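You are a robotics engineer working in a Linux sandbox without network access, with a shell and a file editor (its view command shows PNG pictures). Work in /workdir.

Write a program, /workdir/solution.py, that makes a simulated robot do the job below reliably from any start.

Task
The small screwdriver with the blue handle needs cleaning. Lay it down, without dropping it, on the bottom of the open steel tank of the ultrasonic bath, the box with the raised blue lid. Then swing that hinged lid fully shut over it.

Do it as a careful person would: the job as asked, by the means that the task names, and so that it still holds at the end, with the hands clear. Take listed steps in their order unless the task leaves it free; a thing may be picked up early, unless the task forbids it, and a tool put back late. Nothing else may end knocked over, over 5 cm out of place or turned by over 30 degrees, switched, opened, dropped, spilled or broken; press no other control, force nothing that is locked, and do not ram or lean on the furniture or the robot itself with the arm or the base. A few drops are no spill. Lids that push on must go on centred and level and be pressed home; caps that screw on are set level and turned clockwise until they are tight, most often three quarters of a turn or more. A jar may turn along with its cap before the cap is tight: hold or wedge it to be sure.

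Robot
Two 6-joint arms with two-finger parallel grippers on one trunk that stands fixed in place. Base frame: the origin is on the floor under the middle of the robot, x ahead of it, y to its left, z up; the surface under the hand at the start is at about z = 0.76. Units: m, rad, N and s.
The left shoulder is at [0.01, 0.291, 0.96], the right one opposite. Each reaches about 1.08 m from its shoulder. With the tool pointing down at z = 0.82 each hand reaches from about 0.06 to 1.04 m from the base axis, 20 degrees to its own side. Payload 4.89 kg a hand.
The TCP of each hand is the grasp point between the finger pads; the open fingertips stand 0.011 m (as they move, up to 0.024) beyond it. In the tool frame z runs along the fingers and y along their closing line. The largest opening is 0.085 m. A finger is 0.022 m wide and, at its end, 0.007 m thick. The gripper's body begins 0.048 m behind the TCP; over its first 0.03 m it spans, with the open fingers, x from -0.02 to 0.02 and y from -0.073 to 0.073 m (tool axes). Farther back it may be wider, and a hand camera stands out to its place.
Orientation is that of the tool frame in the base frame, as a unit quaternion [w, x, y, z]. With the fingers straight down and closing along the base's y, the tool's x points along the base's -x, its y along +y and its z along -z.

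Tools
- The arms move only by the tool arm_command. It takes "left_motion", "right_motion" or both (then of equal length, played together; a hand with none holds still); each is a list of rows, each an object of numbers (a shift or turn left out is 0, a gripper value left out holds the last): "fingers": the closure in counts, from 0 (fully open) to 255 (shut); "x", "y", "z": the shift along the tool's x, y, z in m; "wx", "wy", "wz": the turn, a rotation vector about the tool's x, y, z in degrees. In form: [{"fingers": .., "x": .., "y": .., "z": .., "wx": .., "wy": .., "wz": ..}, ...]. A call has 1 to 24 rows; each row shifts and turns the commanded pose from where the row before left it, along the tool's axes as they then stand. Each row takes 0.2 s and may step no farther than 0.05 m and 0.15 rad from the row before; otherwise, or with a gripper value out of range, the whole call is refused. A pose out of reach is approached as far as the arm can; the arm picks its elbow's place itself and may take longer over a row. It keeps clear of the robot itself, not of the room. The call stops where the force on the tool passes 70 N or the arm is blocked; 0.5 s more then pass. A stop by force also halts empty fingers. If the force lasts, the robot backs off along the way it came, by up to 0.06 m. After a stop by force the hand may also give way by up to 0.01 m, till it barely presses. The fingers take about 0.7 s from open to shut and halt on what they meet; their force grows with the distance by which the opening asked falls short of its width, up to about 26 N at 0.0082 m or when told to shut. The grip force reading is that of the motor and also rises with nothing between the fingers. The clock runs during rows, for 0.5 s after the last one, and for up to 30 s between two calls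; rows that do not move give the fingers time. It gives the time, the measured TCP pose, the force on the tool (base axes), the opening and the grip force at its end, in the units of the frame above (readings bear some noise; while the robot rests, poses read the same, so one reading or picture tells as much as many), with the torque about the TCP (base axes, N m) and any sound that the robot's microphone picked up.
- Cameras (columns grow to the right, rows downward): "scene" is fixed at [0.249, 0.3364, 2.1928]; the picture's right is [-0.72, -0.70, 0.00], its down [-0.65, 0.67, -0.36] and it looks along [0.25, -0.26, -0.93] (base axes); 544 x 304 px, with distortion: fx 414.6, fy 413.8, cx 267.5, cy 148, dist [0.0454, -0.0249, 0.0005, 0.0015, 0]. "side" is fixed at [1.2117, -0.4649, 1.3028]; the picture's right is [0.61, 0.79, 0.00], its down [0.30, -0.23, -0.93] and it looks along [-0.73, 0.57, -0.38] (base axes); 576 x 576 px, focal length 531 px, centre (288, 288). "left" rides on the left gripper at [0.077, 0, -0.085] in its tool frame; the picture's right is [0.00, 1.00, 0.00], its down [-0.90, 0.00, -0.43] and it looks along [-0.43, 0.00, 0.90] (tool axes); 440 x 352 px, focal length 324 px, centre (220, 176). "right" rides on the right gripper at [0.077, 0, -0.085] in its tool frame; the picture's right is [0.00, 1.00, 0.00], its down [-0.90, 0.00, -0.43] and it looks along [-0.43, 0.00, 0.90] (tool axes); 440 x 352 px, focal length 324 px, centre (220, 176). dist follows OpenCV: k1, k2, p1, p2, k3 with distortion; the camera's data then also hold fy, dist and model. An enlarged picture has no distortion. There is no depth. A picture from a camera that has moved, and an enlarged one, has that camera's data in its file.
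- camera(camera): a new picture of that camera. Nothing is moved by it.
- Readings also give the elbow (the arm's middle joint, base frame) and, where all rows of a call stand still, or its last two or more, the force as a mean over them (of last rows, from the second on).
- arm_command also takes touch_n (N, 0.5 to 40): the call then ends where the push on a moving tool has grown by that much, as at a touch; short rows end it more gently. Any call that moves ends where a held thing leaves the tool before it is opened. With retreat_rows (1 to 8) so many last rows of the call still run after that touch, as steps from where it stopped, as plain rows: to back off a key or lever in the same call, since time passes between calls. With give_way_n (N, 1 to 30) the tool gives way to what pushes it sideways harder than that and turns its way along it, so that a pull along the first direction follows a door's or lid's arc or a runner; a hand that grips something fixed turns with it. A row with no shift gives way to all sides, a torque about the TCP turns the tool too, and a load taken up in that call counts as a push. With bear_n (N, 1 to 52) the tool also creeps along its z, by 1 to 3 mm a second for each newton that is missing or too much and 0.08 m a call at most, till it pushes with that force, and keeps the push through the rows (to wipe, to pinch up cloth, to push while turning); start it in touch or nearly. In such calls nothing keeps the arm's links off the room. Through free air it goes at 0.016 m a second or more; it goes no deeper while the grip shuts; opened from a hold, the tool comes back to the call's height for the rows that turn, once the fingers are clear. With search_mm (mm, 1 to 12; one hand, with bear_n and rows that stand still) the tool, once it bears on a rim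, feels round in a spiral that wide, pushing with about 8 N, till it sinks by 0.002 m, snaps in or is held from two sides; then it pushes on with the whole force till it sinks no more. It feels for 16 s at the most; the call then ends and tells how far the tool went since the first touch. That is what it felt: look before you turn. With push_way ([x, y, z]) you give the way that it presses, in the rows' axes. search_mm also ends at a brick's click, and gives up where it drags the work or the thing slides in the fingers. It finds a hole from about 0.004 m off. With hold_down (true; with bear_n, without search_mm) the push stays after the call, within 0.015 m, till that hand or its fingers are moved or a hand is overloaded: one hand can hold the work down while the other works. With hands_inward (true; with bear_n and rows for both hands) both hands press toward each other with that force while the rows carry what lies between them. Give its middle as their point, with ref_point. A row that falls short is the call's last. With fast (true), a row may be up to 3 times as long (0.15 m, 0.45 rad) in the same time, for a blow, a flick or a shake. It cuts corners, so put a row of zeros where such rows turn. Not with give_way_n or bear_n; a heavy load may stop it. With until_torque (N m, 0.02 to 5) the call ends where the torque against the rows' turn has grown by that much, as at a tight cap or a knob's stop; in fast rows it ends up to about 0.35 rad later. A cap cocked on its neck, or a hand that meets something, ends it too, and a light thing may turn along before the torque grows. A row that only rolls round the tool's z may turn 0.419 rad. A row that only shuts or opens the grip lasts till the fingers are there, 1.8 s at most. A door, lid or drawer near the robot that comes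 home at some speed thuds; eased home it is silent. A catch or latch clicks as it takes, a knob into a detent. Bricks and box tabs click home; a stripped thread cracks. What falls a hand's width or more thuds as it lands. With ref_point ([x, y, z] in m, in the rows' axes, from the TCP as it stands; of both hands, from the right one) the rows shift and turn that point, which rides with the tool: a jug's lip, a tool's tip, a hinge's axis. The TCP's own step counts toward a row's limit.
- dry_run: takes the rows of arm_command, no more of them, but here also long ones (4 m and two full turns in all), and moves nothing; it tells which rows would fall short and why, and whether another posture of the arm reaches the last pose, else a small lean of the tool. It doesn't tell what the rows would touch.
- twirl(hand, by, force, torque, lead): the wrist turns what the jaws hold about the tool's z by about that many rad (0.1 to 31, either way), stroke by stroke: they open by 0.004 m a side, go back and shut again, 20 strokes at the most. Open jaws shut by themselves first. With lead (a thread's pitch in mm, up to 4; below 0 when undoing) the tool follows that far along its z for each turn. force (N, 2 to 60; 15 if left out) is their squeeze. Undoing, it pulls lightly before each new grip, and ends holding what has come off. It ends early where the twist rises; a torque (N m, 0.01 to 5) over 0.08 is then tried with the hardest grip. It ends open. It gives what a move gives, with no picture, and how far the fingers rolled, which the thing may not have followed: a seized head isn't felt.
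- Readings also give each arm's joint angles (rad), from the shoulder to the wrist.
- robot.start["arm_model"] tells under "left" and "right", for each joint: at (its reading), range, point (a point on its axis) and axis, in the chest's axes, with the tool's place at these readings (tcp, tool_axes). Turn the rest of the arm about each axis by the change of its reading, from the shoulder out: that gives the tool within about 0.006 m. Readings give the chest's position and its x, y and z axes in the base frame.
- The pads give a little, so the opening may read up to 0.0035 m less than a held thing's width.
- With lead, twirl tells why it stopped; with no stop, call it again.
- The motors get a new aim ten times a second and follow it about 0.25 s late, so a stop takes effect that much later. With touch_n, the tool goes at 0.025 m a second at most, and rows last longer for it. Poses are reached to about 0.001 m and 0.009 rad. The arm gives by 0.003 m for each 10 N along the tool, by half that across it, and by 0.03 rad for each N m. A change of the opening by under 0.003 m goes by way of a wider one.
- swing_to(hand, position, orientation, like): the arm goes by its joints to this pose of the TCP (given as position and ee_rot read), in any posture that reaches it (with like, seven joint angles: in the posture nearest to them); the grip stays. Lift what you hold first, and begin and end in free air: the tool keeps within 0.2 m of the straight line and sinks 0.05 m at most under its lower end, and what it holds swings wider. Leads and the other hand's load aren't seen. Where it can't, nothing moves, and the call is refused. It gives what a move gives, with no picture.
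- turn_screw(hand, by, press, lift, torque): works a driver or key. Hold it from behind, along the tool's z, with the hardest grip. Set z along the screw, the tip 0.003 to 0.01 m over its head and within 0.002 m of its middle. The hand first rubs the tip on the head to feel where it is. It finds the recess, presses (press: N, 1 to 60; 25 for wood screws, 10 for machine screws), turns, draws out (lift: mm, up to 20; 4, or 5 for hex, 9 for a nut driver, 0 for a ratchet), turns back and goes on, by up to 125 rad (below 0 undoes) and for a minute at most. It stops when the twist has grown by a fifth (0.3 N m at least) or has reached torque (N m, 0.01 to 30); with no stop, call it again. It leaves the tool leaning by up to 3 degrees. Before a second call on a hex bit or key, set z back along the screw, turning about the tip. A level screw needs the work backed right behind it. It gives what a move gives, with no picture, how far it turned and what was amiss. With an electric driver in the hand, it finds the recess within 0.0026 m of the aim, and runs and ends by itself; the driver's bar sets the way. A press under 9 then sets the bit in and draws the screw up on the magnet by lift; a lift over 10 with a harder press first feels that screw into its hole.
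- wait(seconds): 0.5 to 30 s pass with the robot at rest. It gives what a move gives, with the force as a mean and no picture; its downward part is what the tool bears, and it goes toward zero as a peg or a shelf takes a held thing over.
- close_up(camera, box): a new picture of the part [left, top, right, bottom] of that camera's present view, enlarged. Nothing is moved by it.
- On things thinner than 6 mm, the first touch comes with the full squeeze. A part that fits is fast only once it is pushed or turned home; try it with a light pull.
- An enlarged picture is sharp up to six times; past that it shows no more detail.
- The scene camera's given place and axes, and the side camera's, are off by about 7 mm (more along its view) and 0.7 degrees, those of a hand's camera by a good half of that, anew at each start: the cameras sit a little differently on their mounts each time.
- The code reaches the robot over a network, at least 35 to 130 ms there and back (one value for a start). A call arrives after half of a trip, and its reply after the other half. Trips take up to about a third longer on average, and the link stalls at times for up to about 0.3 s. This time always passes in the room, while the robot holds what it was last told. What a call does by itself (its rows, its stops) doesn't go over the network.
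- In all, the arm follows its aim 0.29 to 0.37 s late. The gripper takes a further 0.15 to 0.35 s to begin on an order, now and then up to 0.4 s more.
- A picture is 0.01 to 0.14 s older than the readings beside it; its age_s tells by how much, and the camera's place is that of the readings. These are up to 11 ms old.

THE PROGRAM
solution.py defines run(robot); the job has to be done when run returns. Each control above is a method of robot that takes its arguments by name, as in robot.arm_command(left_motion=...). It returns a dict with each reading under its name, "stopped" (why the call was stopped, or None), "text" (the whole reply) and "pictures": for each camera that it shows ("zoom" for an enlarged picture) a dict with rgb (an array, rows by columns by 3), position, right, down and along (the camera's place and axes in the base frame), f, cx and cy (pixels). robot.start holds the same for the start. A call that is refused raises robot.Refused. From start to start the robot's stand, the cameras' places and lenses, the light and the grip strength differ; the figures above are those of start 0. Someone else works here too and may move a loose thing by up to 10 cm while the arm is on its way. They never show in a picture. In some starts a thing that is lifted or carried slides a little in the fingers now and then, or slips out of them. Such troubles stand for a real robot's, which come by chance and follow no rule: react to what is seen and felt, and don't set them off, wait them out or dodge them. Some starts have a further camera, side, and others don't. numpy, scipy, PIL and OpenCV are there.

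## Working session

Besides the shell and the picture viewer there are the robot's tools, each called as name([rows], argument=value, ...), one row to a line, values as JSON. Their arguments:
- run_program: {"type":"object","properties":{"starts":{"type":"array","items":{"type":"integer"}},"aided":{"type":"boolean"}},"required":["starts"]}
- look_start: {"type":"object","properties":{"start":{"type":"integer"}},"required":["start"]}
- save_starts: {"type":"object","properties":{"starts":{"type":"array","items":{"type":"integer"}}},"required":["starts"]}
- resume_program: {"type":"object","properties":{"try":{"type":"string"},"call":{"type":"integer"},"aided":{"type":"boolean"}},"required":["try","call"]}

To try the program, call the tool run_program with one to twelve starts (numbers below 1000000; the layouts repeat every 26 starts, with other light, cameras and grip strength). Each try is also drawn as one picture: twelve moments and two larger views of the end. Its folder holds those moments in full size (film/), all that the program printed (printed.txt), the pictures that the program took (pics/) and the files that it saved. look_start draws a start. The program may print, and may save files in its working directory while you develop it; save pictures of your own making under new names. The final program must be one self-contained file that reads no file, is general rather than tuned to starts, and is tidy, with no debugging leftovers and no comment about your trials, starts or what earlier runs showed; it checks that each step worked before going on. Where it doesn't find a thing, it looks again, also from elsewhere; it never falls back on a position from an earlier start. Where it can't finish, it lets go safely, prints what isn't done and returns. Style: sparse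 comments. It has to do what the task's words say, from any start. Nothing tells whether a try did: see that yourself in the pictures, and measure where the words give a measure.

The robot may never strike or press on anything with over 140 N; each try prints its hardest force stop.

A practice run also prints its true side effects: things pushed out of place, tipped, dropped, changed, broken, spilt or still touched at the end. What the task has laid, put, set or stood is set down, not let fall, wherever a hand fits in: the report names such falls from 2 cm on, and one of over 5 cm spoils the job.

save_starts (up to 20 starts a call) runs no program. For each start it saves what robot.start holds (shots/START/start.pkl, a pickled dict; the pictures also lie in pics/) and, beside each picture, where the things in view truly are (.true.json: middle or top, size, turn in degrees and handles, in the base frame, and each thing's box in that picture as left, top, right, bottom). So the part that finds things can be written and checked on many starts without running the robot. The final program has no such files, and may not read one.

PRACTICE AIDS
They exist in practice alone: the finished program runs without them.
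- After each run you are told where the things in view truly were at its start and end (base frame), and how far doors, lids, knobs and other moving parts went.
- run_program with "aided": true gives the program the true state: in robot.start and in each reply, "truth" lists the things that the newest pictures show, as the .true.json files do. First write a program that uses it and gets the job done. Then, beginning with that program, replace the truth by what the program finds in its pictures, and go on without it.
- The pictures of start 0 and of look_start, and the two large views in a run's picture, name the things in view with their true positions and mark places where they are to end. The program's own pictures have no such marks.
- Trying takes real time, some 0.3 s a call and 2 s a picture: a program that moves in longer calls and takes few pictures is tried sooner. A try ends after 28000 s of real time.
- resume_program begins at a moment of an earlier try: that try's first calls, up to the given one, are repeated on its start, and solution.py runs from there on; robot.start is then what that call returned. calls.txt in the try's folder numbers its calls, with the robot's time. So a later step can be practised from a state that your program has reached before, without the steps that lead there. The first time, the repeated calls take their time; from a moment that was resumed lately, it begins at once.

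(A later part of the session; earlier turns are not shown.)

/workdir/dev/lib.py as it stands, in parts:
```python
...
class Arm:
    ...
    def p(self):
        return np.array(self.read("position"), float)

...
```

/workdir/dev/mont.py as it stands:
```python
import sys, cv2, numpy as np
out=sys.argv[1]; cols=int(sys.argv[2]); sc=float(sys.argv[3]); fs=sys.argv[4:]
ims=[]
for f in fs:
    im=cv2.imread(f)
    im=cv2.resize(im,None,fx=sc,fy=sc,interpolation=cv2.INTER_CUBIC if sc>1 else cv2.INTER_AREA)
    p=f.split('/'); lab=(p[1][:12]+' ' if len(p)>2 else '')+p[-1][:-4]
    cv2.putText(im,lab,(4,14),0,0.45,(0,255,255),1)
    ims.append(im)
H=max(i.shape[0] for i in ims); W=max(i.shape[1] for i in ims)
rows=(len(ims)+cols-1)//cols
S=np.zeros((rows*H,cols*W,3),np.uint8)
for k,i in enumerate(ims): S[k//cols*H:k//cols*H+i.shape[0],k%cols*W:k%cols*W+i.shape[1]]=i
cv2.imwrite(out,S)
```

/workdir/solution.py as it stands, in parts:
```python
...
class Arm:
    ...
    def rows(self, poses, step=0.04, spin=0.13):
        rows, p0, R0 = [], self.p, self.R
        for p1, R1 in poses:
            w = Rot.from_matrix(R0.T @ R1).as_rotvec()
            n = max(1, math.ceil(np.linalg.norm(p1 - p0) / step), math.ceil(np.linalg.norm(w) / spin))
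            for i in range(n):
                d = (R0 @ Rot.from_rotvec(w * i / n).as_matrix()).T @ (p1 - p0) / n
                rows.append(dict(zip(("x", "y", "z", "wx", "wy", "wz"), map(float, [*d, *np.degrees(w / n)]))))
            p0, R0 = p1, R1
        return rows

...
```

View /workdir/dev/a.png

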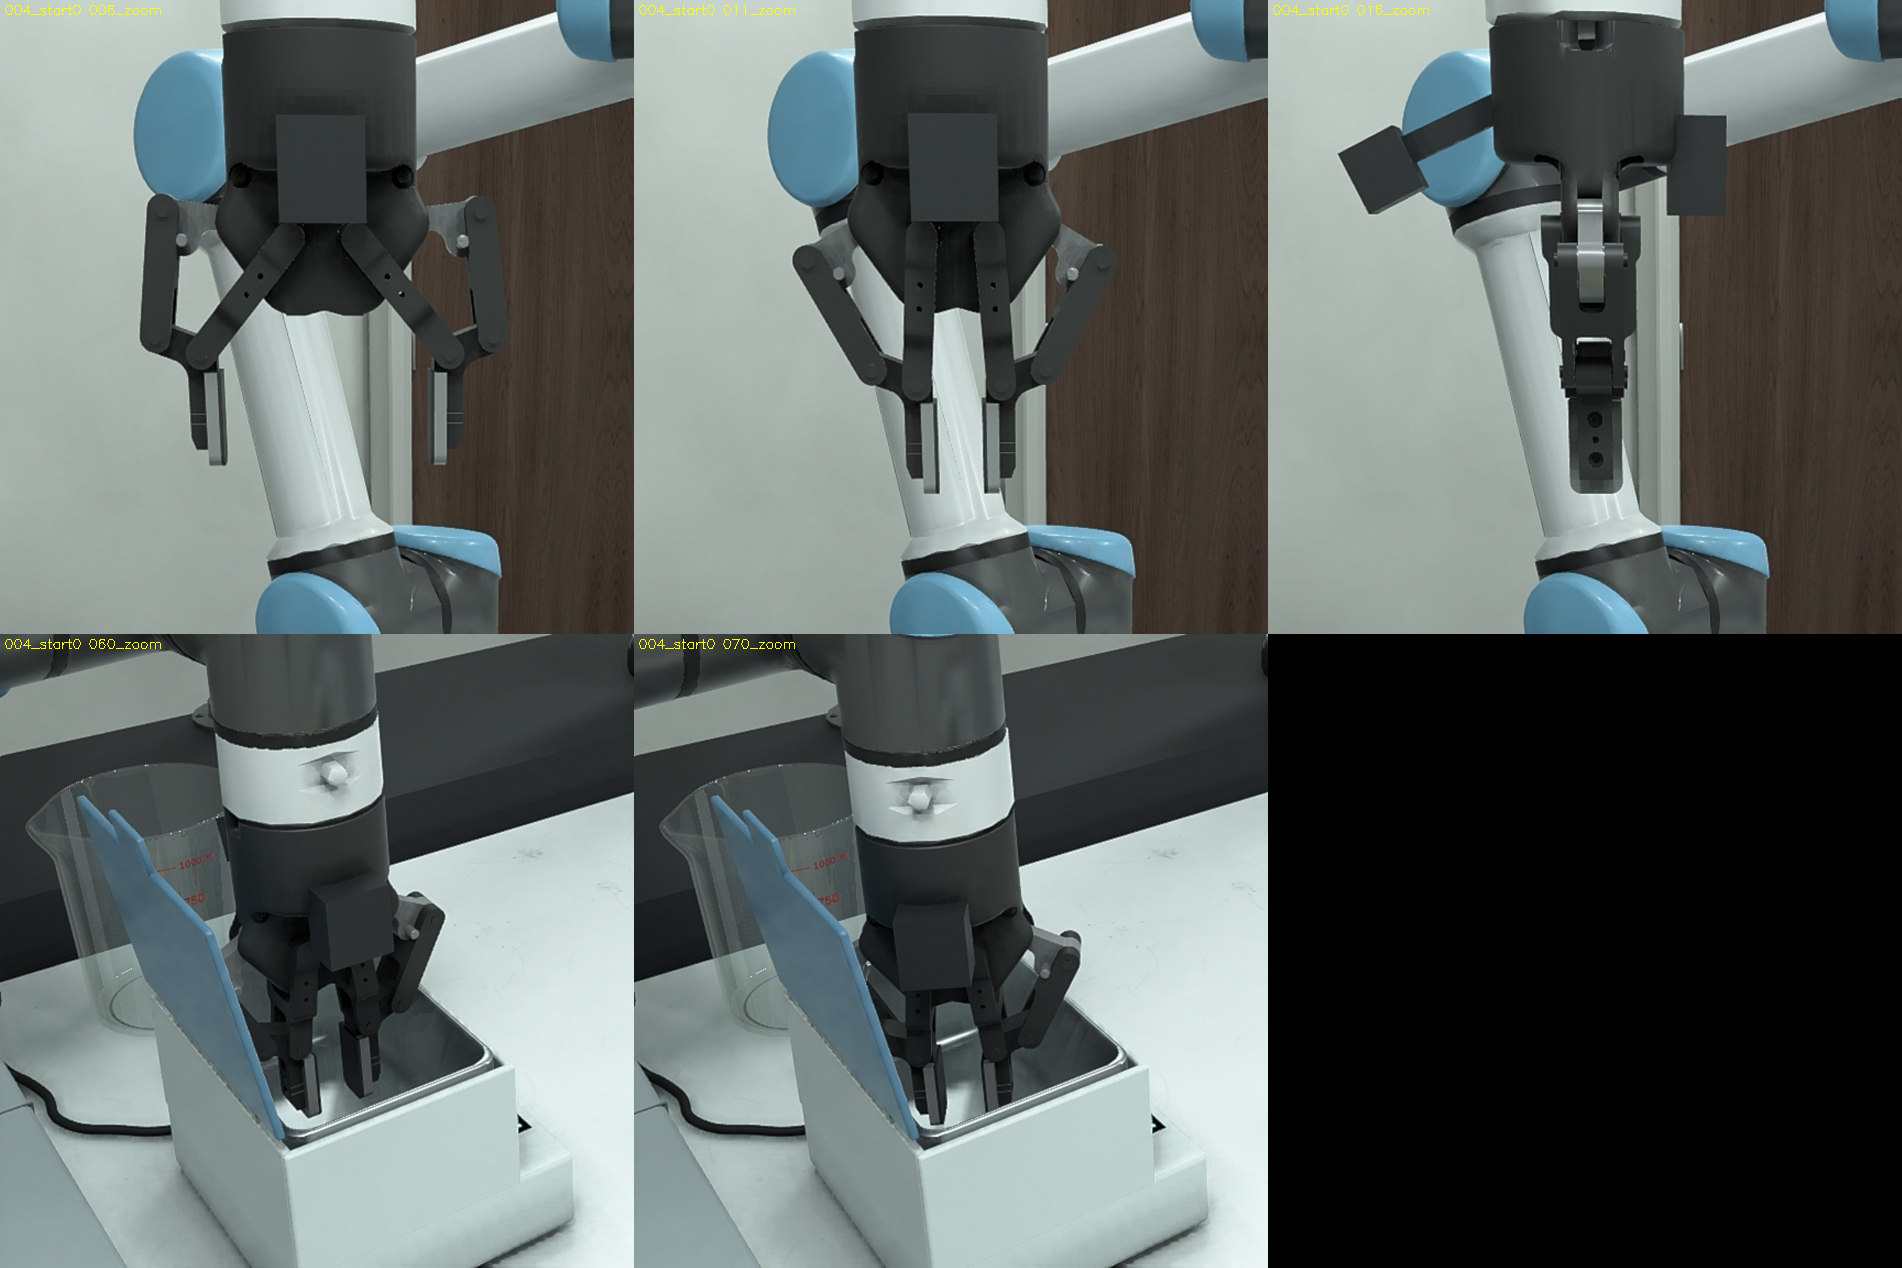

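```bash
cd /workdir
python3 - <<'E'
import pickle
for s in range(26):
    d=pickle.load(open(f'shots/{s}/start.pkl','rb'))
    print(s,[(c[:2],p['rgb'].shape[:2],p['f'],p.get('model')) for c,p in d['pictures'].items()])
E
python3 -c "import cv2; print(cv2.SIFT_create())"
```

```text
0 [('sc', (304, 544), 414.6, 'radial'), ('ri', (352, 440), 323.9, None), ('le', (352, 440), 323.9, None), ('si', (576, 576), 531.2, None)]
1 [('sc', (304, 544), 247.0, 'radial'), ('ri', (352, 440), 323.9, None), ('le', (352, 440), 323.9, None), ('si', (576, 576), 668.8, None)]
2 [('sc', (304, 544), 309.8, 'radial'), ('ri', (352, 440), 323.9, None), ('le', (352, 440), 323.9, None), ('si', (576, 576), 697.4, None)]
3 [('sc', (304, 544), 251.4, 'radial'), ('ri', (352, 440), 323.9, None), ('le', (352, 440), 323.9, None), ('si', (576, 576), 766.5, None)]
4 [('sc', (304, 544), 351.8, 'radial'), ('ri', (352, 440), 323.9, None), ('le', (352, 440), 323.9, None), ('si', (576, 576), 715.4, None)]
5 [('sc', (304, 544), 414.6, 'radial'), ('ri', (352, 440), 323.9, None), ('le', (352, 440), 323.9, None), ('si', (576, 576), 732.3, None)]
6 [('sc', (304, 544), 354.0, 'radial'), ('ri', (352, 440), 323.9, None), ('le', (352, 440), 323.9, None), ('si', (576, 576), 664.7, None)]
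7 [('sc', (304, 544), 414.6, 'radial'), ('ri', (352, 440), 323.9, None), ('le', (352, 440), 323.9, None), ('si', (576, 576), 791.3, None)]
8 [('sc', (304, 544), 414.6, 'radial'), ('ri', (352, 440), 323.9, None), ('le', (352, 440), 323.9, None), ('si', (576, 576), 748.9, None)]
9 [('sc', (304, 544), 414.6, 'radial'), ('ri', (352, 440), 323.9, None), ('le', (352, 440), 323.9, None), ('si', (576, 576), 509.9, None)]
10 [('sc', (304, 544), 292.7, 'radial'), ('ri', (352, 440), 323.9, None), ('le', (352, 440), 323.9, None), ('si', (576, 576), 791.3, None)]
11 [('sc', (304, 544), 414.6, 'radial'), ('ri', (352, 440), 323.9, None), ('le', (352, 440), 323.9, None), ('si', (576, 576), 758.2, None)]
12 [('sc', (304, 544), 313.7, 'radial'), ('ri', (352, 440), 323.9, None), ('le', (352, 440), 323.9, None), ('si', (576, 576), 725.0, None)]
13 [('sc', (304, 544), 372.6, 'radial'), ('ri', (352, 440), 323.9, None), ('le', (352, 440), 323.9, None), ('si', (576, 576), 515.1, None)]
14 [('sc', (304, 544), 290.6, 'radial'), ('ri', (352, 440), 323.9, None), ('le', (352, 440), 323.9, None), ('si', (576, 576), 730.7, None)]
15 [('sc', (304, 544), 247.2, 'radial'), ('ri', (352, 440), 323.9, None), ('le', (352, 440), 323.9, None), ('si', (576, 576), 715.3, None)]
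16 [('sc', (304, 544), 348.1, 'radial'), ('ri', (352, 440), 323.9, None), ('le', (352, 440), 323.9, None), ('si', (576, 576), 560.7, None)]
17 [('sc', (304, 544), 398.7, 'radial'), ('ri', (352, 440), 323.9, None), ('le', (352, 440), 323.9, None), ('si', (576, 576), 791.3, None)]
18 [('sc', (304, 544), 307.4, 'radial'), ('ri', (352, 440), 323.9, None), ('le', (352, 440), 323.9, None), ('si', (576, 576), 756.0, None)]
19 [('sc', (304, 544), 396.9, 'radial'), ('ri', (352, 440), 323.9, None), ('le', (352, 440), 323.9, None), ('si', (576, 576), 765.7, None)]
20 [('sc', (304, 544), 289.8, 'radial'), ('ri', (352, 440), 323.9, None), ('le', (352, 440), 323.9, None), ('si', (576, 576), 519.7, None)]
21 [('sc', (304, 544), 251.7, 'radial'), ('ri', (352, 440), 323.9, None), ('le', (352, 440), 323.9, None), ('si', (576, 576), 749.1, None)]
22 [('sc', (304, 544), 349.0, 'radial'), ('ri', (352, 440), 323.9, None), ('le', (352, 440), 323.9, None), ('si', (576, 576), 645.6, None)]
23 [('sc', (304, 544), 251.9, 'radial'), ('ri', (352, 440), 323.9, None), ('le', (352, 440), 323.9, None), ('si', (576, 576), 705.5, None)]
24 [('sc', (304, 544), 414.6, 'radial'), ('ri', (352, 440), 323.9, None), ('le', (352, 440), 323.9, None), ('si', (576, 576), 773.3, None)]
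25 [('sc', (304, 544), 291.5, 'radial'), ('ri', (352, 440), 323.9, None), ('le', (352, 440), 323.9, None), ('si', (576, 576), 694.5, None)]
< cv2.SIFT 0x7f04c5558c10>
```

```bash
cd /workdir; cat > dev/lib.py <<'E'
import math
import numpy as np
import cv2
from scipy.spatial.transform import Rotation as Rot

DOWN = np.array([[-1.0, 0, 0], [0, 1, 0], [0, 0, -1]])
UP = np.array([0.0, 0, 1])
CAM = np.array([0.077, 0, -0.085])


def turn(axis, deg):
    axis = np.asarray(axis, float)
    return Rot.from_rotvec(axis / np.linalg.norm(axis) * math.radians(deg)).as_matrix()


def heading(deg):
    return np.array([math.cos(math.radians(deg)), math.sin(math.radians(deg)), 0.0])


def counts(opening):
    return int(np.clip(round(np.interp(opening, [0, 0.008, 0.018, 0.0453, 0.0853], [255, 230, 200, 120, 0])), 0, 255))


class Arm:
    def __init__(self, robot, side, state):
        self.robot, self.side, self.state = robot, side, state
        self.aim_p, self.aim_R = self.p, self.R

    def read(self, key):
        return self.state["last"][f"{self.side}_{key}"]

    @property
    def p(self):
        return np.array(self.read("position"), float)

    @property
    def R(self):
        w, x, y, z = self.read("ee_rot")
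        return Rot.from_quat([x, y, z, w]).as_matrix()

    def send(self, rows, **kw):
        reply = self.robot.arm_command(**{f"{self.side}_motion": rows}, **kw)
        self.state["last"] = reply
        self.state["hook"](reply)
        return reply

    def rows(self, poses, step=0.04, spin=0.13):
        rows, p0, R0 = [], self.aim_p, self.aim_R
        for p1, R1 in poses:
            w = Rot.from_matrix(R0.T @ R1).as_rotvec()
            n = max(1, math.ceil(np.linalg.norm(p1 - p0) / step), math.ceil(np.linalg.norm(w) / spin))
            for i in range(n):
                d = (R0 @ Rot.from_rotvec(w * i / n).as_matrix()).T @ (p1 - p0) / n
                rows.append(dict(zip(("x", "y", "z", "wx", "wy", "wz"), map(float, [*d, *np.degrees(w / n)]))))
            p0, R0 = p1, R1
        return rows

    def path(self, poses, step=0.04, rest=0, **kw):
        rows = self.rows(poses, step) + [{}] * rest
        for i in range(0, len(rows), 24):
            reply = self.send(rows[i:i + 24], **kw)
            if reply["stopped"]:
                self.aim_p, self.aim_R = self.p, self.R
                return reply
        self.aim_p, self.aim_R = poses[-1]
        return reply

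    def go(self, p, R=None, **kw):
        return self.path([(np.asarray(p, float), self.aim_R if R is None else R)], **kw)

    def grip(self, opening):
        return self.send([{"fingers": counts(opening)}])

    def err(self):
        return ((self.p - self.aim_p) * 1000).round(1), np.degrees(Rot.from_matrix(self.R @ self.aim_R.T).as_rotvec()).round(2)


def view_pose(target, height, yaw=0.0, tilt=0.0):
    R = turn(UP, yaw) @ turn([0, 1, 0], tilt) @ DOWN
    ray = R @ np.array([-math.sin(math.radians(19)), 0, math.cos(math.radians(19))])
    return target - ray * height / -ray[2] - R @ CAM, R
E
cat dev/lib.py > solution.py; cat >> solution.py <<'E'

import json
def run(robot):
    T = {}
    log = []
    def hook(r, tag=""):
        for t in r.get("truth", []):
            o = T.get(t["name"])
            k = "centre" if "centre" in t else "top"
            if o and t["name"] not in ("stubby screwdriver", "test weight", "bath lid") and np.linalg.norm(np.subtract(o[k], t[k])) > 0.004:
                print("MOVED", t["name"], o[k], t[k], st["last"]["t"])
            if o and t["name"] == "stubby screwdriver" and not st.get("held") and np.linalg.norm(np.subtract(o[k], t[k])) > 0.004:
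                print("MOVED sd", o[k], t[k], t["yaw"], t["tilt"], st["last"]["t"], L.p, R.p)
            T[t["name"]] = t
        if r.get("stopped") and "as was asked" not in r["stopped"]:
            print("STOP", r["stopped"], r["t"])
        for l in r["text"].split("\n"):
            if "heard" in l: print(l, r.get("t"))
        s = T["stubby screwdriver"]
        log.append(dict(tag=tag, t=st["last"]["t"], sd=s, bath=T.get("bath tank"), lid=T.get("bath lid"), pics={k: v["position"].tolist() for k, v in r["pictures"].items()},
                        L=[st["last"]["left_position"], st["last"]["left_ee_rot"], st["last"]["left_opening"]], R=[st["last"]["right_position"], st["last"]["right_ee_rot"], st["last"]["right_opening"]], stopped=r.get("stopped")))
    st = {"last": robot.start, "hook": hook}
    L = Arm(robot, "left", st); R = Arm(robot, "right", st)
    hook(robot.start)
    try:
        job(robot, L, R, T, st, hook)
    finally:
        json.dump(log, open("log.json", "w"))

def job(robot, L, R, T, st, hook):
    def snap(arm, tag):
        hook(robot.camera(camera=arm.side), tag)
    def sd():
        s = T["stubby screwdriver"]
        return np.array(s["centre"]), s["yaw"]
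    def inhand(arm):
        c, yaw = sd()
        return (arm.R.T @ (c - arm.p)).round(4), T["stubby screwdriver"]["tilt"], arm.read("opening")
    L.go([0.5, 0.3, 1.2], DOWN, rest=1); snap(L, "surveyL")
    R.go([0.5, -0.25, 1.2], DOWN, rest=1); snap(R, "surveyR")
    b = np.array(T["bath tank"]["top"])
    for yaw, tilt in ((0, 0), (40, 0), (0, 20), (-40, 0), (-20, -12)):
        R.go(*view_pose(b + [0, -0.01, 0.06], 0.33, yaw, tilt), rest=1); snap(R, "bath")
    print("err", R.err())
    R.go([0.45, -0.3, 1.15], DOWN)
    c, yaw = sd()
    for a, tilt in ((0, 0), (20, 0), (45, 0), (0, 20), (-45, 0), (-20, 0), (0, -10)):
        L.go(*view_pose(c, 0.40, a, tilt), rest=1); snap(L, "sdL")
    print("err", L.err())

    def pick(arm, lean, g):
        for _ in range(3):
            c, yaw = sd()
            d = heading(yaw)
            Rm = turn(UP, yaw - 180) @ turn([0, 1, 0], -lean) @ DOWN
            low = c + d * (g - 0.058); low[2] = 0.7625
            p = low + UP * 0.011 * math.sin(math.radians(lean)) * 0.7 - Rm[:, 2] * 0.0242
            arm.go(p - Rm[:, 2] * 0.27, Rm)
            arm.grip(0.034)
            arm.go(p - Rm[:, 2] * 0.12, Rm, rest=1, touch_n=5); snap(arm, "pre")
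            if np.linalg.norm(sd()[0] - c) > 0.003:
                arm.go(p - Rm[:, 2] * 0.27, Rm); continue
            arm.go(p - Rm[:, 2] * 0.04, Rm, rest=1, touch_n=5); snap(arm, "pre2")
            if np.linalg.norm(sd()[0] - c) > 0.003:
                arm.go(p - Rm[:, 2] * 0.27, Rm); continue
            break
        r = arm.go(p + Rm[:, 2] * 0.004, step=0.003, touch_n=3)
        print(arm.side, "touch", ((arm.p - p) * 1000).round(1), bool(r["stopped"]))
        arm.go(arm.p + UP * 0.0015)
        arm.grip(0); snap(arm, "gripped")
        st["held"] = True
        print(" grip", inhand(arm), arm.read("grip_force"), arm.read("ft_force"))
        z = arm.p[2]
        arm.go(arm.aim_p + UP * 0.012, step=0.006)
        arm.go(arm.aim_p - Rm[:, 2] * 0.07, step=0.015); snap(arm, "lifted")
        print(" lift", inhand(arm))
        return z
    z = pick(L, 30, 0.034)
    spot = np.array([0.50, b[1] + 0.27, 0.0])
    L.go([0.6, L.p[1], L.p[2]], step=0.025)
    Rm = turn([0, 1, 0], -30) @ DOWN
    L.go([0.55, spot[1] + 0.1, L.aim_p[2]], step=0.025)
    L.go([spot[0], spot[1], L.aim_p[2]], Rm, step=0.025); snap(L, "carried")
    print(" carried", inhand(L))
    L.go([spot[0], spot[1], z + 0.015], step=0.02)
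    r = L.go([spot[0], spot[1], z - 0.01], step=0.002, touch_n=2)
    print(" down", round(L.p[2] - z, 4), inhand(L))
    L.grip(0.03); st["held"] = False
    L.go(L.aim_p - Rm[:, 2] * 0.1, step=0.02); snap(L, "laid")
    L.go([0.45, 0.42, 1.15], DOWN)
    c, yaw = sd()
    if c[2] > 0.775 or np.linalg.norm(c[:2] - spot[:2]) > 0.12:
        print("elsewhere", T["stubby screwdriver"]); hook(robot.camera(camera="scene"), "lost"); return
    R.grip(0.085)
    for a, tilt in ((0, 0), (-25, 0), (0, 15)):
        R.go(*view_pose(c, 0.40, a, tilt), rest=1); snap(R, "sdR")
    z = pick(R, 0, 0.030)
    b = np.array(T["bath tank"]["top"])
    Rm = turn(UP, -20) @ DOWN
    P = b + [0.025, 0.003, 0]
    R.go([P[0], P[1] + 0.15, 0.94], Rm, step=0.025)
    R.go([P[0], P[1] + 0.01, 0.94], Rm, step=0.025, rest=1); snap(R, "over")
    print(" over", inhand(R))
    R.go([P[0], P[1] + 0.004, 0.875], Rm, step=0.01, touch_n=3)
    R.go([P[0], P[1], 0.865], Rm, step=0.01, touch_n=3)
    R.go([P[0], P[1], 0.83], Rm, step=0.002, touch_n=2)
    print(" in tank", (R.p - b).round(4), "vs", round(z - 0.76, 4), T["stubby screwdriver"]["foot_top_z"], inhand(R))
    snap(R, "down")
    R.grip(R.read("opening") + 0.007); 
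    print(" released", T["stubby screwdriver"]["centre"], R.read("ft_force"), R.read("opening"), (R.p - b).round(4))
    R.go([P[0], P[1] + 0.002, 0.865], step=0.005)
    R.go([P[0], P[1] + 0.012, 0.95], step=0.02); snap(R, "placed")
    st["held"] = False
    R.go([P[0], P[1] + 0.015, 1.06], DOWN)
    R.go(*view_pose(b + [0, 0, 0.0], 0.35, 0, 15), rest=1); snap(R, "check")
    piv = np.array(T["bath lid"]["pivot"])
    gap = 0.026
    R.grip(gap)
    def fork(deg, back=0.0):
        phi = np.interp(deg, [0, 96], [45, 96])
        Rm = turn([1, 0, 0], phi - 90) @ DOWN
        edge = piv + 0.134 * np.array([0, math.cos(math.radians(deg)), math.sin(math.radians(deg))])
        return edge - Rm[:, 1] * gap / 2 + Rm[:, 2] * (0.010 - 0.024 - back), Rm
    R.go(*fork(95, 0.06), rest=1); snap(R, "lidpre")
    R.go(*fork(95), step=0.005, touch_n=4); snap(R, "lidin")
    out = []
    for a in range(95, 0, -20):
        r = R.path([fork(x) for x in np.linspace(a - 2.5, max(a - 20, -2), 8)], touch_n=6)
        out.append((a - 20, T["bath lid"]["now"], bool(r["stopped"])))
        if a == 55: snap(R, "lidmid")
    print(out)
    R.go(*fork(-2, 0.06), step=0.01); snap(R, "lidout")
    R.go(*view_pose(b + [0, 0, 0.07], 0.33, 0, 10), rest=1); snap(R, "shut")
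    print("end", T["stubby screwdriver"]["centre"], T["bath lid"]["now"])
E
```

```text
(no output)
```

run_program(starts=[0], aided=true)

```text
start 0: the program ran to its end; ended at 153 s after 101 calls; force stops 0; side effects: none; picture: runs/005_start0/film.png
truly, at the start (base frame, m): stubby screwdriver middle [0.744, 0.389, 0.768], turned 142.0 degrees; bath tank top [0.56, -0.208, 0.814], turned -180.0 degrees; bath lid middle [0.56, -0.277, 0.941], turned to 100.0 degrees (shut 0.0, open 100.0); ultrasonic bath plug middle [0.33, -0.338, 0.84], turned -180.0 degrees; start button middle [0.505, -0.132, 0.813], slid to -0.0 (shut 0.0, open 0.002); ultrasonic bath middle [0.56, -0.192, 0.82], turned -180.0 degrees; measuring jug middle [0.29, -0.19, 0.832], turned 90.0 degrees; ultrasonic bath cord middle [0.389, -0.293, 0.771]
truly, at the end (base frame, m): stubby screwdriver middle [0.558, -0.194, 0.822], turned 160.0 degrees; bath lid middle [0.56, -0.205, 0.883], turned to -0.0 degrees (shut 0.0, open 100.0); ultrasonic bath middle [0.56, -0.191, 0.82], turned -180.0 degrees; start button middle [0.505, -0.132, 0.813], slid to -0.0 (shut 0.0, open 0.002); test lead socket middle [0.506, 0.418, 0.78], turned -30.0 degrees; ultrasonic bath plug middle [0.33, -0.338, 0.84], turned 180.0 degrees; ultrasonic bath cord middle [0.389, -0.293, 0.771]; measuring jug middle [0.29, -0.19, 0.832], turned 90.0 degrees; sponge middle [0.78, -0.15, 0.776]; usb extension lead middle [0.554, 0.368, 0.763]; usb plug middle [0.507, 0.286, 0.764], turned -91.0 degrees; esc key middle [0.543, 0.622, 0.778], slid to -0.0 (shut 0.0, open 0.003); link lead middle [0.608, 0.535, 0.764]; usb socket middle [0.65, 0.393, 0.766], turned 90.0 degrees;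 earthing lead middle [0.614, 0.542, 0.765]; phone middle [0.655, 0.265, 0.797], turned 90.0 degrees
truly, parts that move: bath lid turns from 0 (shut) to 100 (open) degrees: 100 at the start, -0 to 100 on the way, -0 at the end; start button slides from 0 (shut) to 2 (open) mm: -0 at the start, -0 to -0 on the way, -0 at the end; charging button slides from 0 (shut) to 2 (open) mm: -0 at the start, -0 to -0 on the way, -0 at the end; ctrl key slides from 0 (shut) to 3 (open) mm: -0 at the start, -0 to -0 on the way, -0 at the end; shift key slides from 0 (shut) to 3 (open) mm: -0 at the start, -0 to -0 on the way, -0 at the end; esc key slides from 0 (shut) to 3 (open) mm: -0 at the start, -0 to -0 on the way, -0 at the end; isolator switch turns from -45 (shut) to 45 (open) degrees: -45 at the start, -45 to -45 on the way, -45 at the end
] [0.598, 0.535, 0.765] 29.7
MOVED banana plug [0.598, 0.535, 0.765] [0.614, 0.536, 0.765] 29.7
err (array([-2.9,  2.6,  1.8]), array([-0.12,  0.02,  0.1 ]))
MOVED banana plug [0.614, 0.536, 0.765] [0.598, 0.535, 0.765] 31.8
MOVED banana plug [0.598, 0.535, 0.765] [0.614, 0.536, 0.765] 33.5
MOVED banana plug [0.614, 0.536, 0.765] [0.598, 0.535, 0.765] 33.5
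MOVED banana plug [0.598, 0.535, 0.765] [0.614, 0.536, 0.765] 40.5
MOVED screw cover [0.736, 0.466, 0.763] [0.734, 0.45, 0.763] 40.5
MOVED screw cover [0.734, 0.45, 0.763] [0.736, 0.466, 0.763] 40.5
MOVED screw cover [0.736, 0.466, 0.763] [0.734, 0.45, 0.763] 44.8
MOVED screw cover [0.734, 0.45, 0.763] [0.736, 0.466, 0.763] 44.8
MOVED screw cover [0.736, 0.466, 0.763] [0.734, 0.45, 0.763] 44.8
MOVED screw cover [0.734, 0.45, 0.763] [0.736, 0.466, 0.763] 44.8
MOVED screw cover [0.736, 0.466, 0.763] [0.734, 0.45, 0.763] 48.7
MOVED screw cover [0.734, 0.45, 0.763] [0.736, 0.466, 0.763] 48.7
left touch [-0.2 -0.1  0.9] True
MOVED screw cover [0.736, 0.466, 0.763] [0.734, 0.45, 0.763] 49.7
MOVED screw cover [0.734, 0.45, 0.763] [0.736, 0.466, 0.763] 49.7
MOVED screw cover [0.736, 0.466, 0.763] [0.734, 0.45, 0.763] 51.4
MOVED screw cover [0.734, 0.45, 0.763] [0.736, 0.466, 0.763] 51.4
MOVED screw cover [0.736, 0.466, 0.763] [0.734, 0.45, 0.763] 51.4
 grip (array([ 0.0203, -0.0001,  0.0121]), 0, 0.0152) 25.2 [0.7, 0.1, -0.1]
MOVED screw cover [0.734, 0.45, 0.763] [0.736, 0.466, 0.763] 54.6
 lift (array([0.0205, 0.0006, 0.0131]), 0, 0.0152)
MOVED screw cover [0.736, 0.466, 0.763] [0.734, 0.45, 0.763] 56.7
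MOVED usb plug [0.687, 0.381, 0.764] [0.507, 0.286, 0.764] 56.7
MOVED screw cover [0.734, 0.45, 0.763] [0.736, 0.466, 0.763] 56.7
MOVED usb plug [0.507, 0.286, 0.764] [0.687, 0.381, 0.764] 59.4
MOVED usb plug [0.687, 0.381, 0.764] [0.507, 0.286, 0.764] 61.4
 carried (array([0.0206, 0.    , 0.0126]), 0, 0.0152)
 down 0.0004 (array([ 0.0202, -0.0002,  0.0125]), 0, 0.0152)
right touch [ 0.6  1.1 -3.5] True
 grip (array([ 0.0285, -0.0003,  0.0162]), 0, 0.0175) 25.3 [-0.4, -0.1, 0.6]
 lift (array([ 0.0289, -0.0003,  0.0167]), 0, 0.0175)
 over (array([ 0.0285, -0.0006,  0.0161]), 1, 0.0175)
 in tank [0.0246 0.0036 0.0308] vs 0.0242 [0.82, 0.836] (array([ 0.0282, -0.0003,  0.0168]), 1, 0.0175)
 released [0.558, -0.195, 0.822] [-1.0, -3.3, -0.1] 0.0195 [0.0245 0.0024 0.0309]
heard: thud 148.3
[(75, 85.1, False), (55, 64.9, False), (35, 35.6, False), (15, 15.3, False), (-5, -0.0, False)]
end [0.558, -0.194, 0.822] -0.0
```

View /workdir/runs/005_start0/film.png

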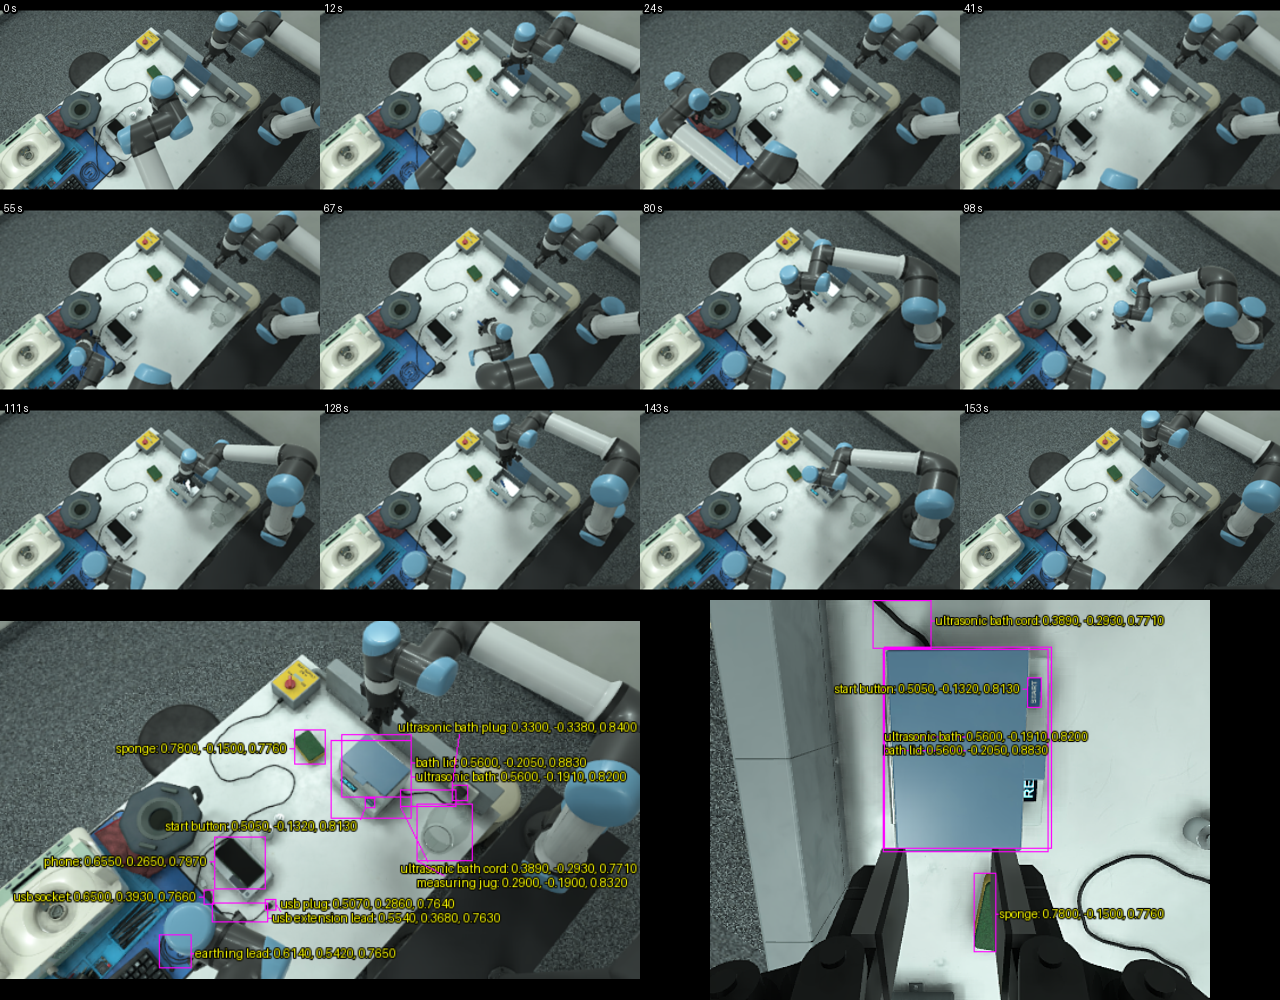

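```bash
cd /workdir; grep -v MOVED runs/005_start0/printed.txt | head -5; P=runs/005_start0/pics; ls $P/*.png | wc -l; python3 dev/mont.py dev/a.png 5 0.85 $(ls $P/*.png | tail -22); tail -12 runs/005_start0/calls.txt
```

```text
err (array([ 0.9, -1.7, -0.6]), array([-0.13, -0.11,  0.06]))
err (array([-2.9,  2.6,  1.8]), array([-0.12,  0.02,  0.1 ]))
left touch [-0.2 -0.1  0.9] True
 grip (array([ 0.0203, -0.0001,  0.0121]), 0, 0.0152) 25.2 [0.7, 0.1, -0.1]
 lift (array([0.0205, 0.0006, 0.0131]), 0, 0.0152)
40
90 134.9 s arm_command
91 135.0 s camera
92 137.7 s arm_command
93 140.4 s arm_command
94 143.1 s arm_command
95 143.2 s camera
96 145.9 s arm_command
97 148.3 s arm_command
98 150.3 s arm_command
99 150.4 s camera
100 152.8 s arm_command
101 152.8 s camera
```

View /workdir/dev/a.png

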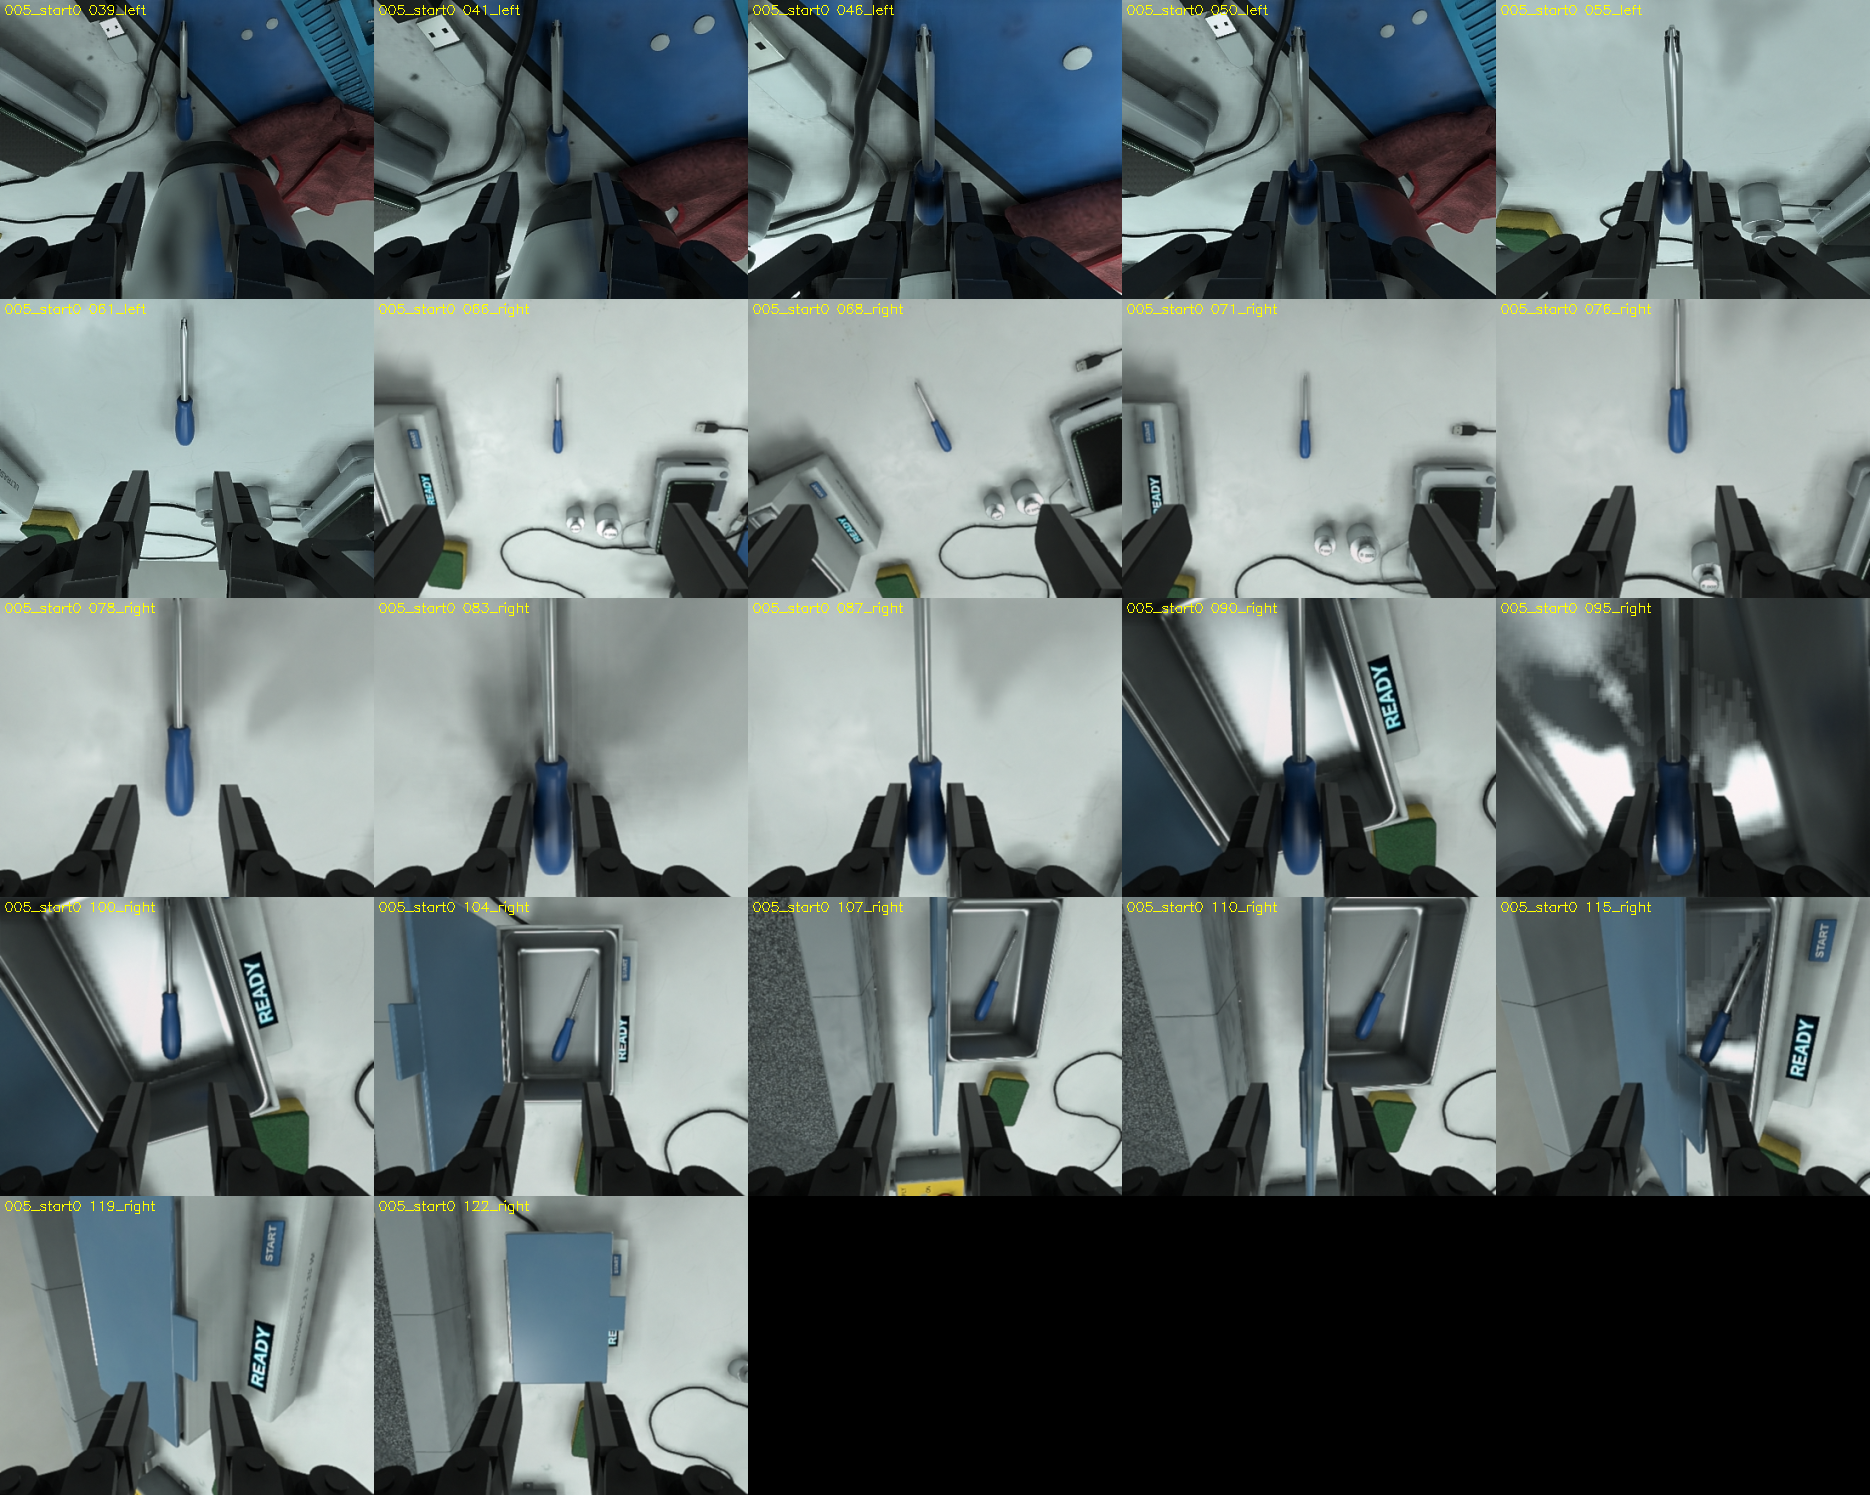

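```bash
cd /workdir; python3 - <<'E'
s=open('solution.py').read()
s=s.replace('''t["name"] not in ("stubby screwdriver", "test weight", "bath lid")''','''t["name"] in ("bath tank", "jug lid", "phone", "sponge", "measuring jug")''')
s=s.replace("rows, p0, R0 = [], self.aim_p, self.aim_R","rows, p0, R0 = [], self.p, self.R")
s=s.replace('''    for a in range(95, 0, -20):
        r = R.path([fork(x) for x in np.linspace(a - 2.5, max(a - 20, -2), 8)], touch_n=6)
        out.append((a - 20, T["bath lid"]["now"], bool(r["stopped"])))
        if a == 55: snap(R, "lidmid")
''','''    A = [95, 75, 55, 35, 15, 8, 4, 2, 0, -2]
    for a, a2 in zip(A, A[1:]):
        r = R.path([fork(x) for x in np.linspace(a, a2, 9)[1:]], touch_n=6)
        out.append((a2, T["bath lid"]["now"], bool(r["stopped"]) or ""))
''')
s=s.replace("import json\n","""import json, builtins
OUT = []
def print(*a):
    OUT.append(" ".join(map(str, a)))
""")
s=s.replace('''        json.dump(log, open("log.json", "w"))''','''        json.dump(log, open("log.json", "w")); open("out.txt", "w").write("\\n".join(OUT) + "\\n"); OUT.clear()''')
open('solution.py','w').write(s)
l=open('dev/lib.py').read().replace("rows, p0, R0 = [], self.aim_p, self.aim_R","rows, p0, R0 = [], self.p, self.R")
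open('dev/lib.py','w').write(l)
E
cp solution.py dev/aided1.py
```

```text
(no output)
```

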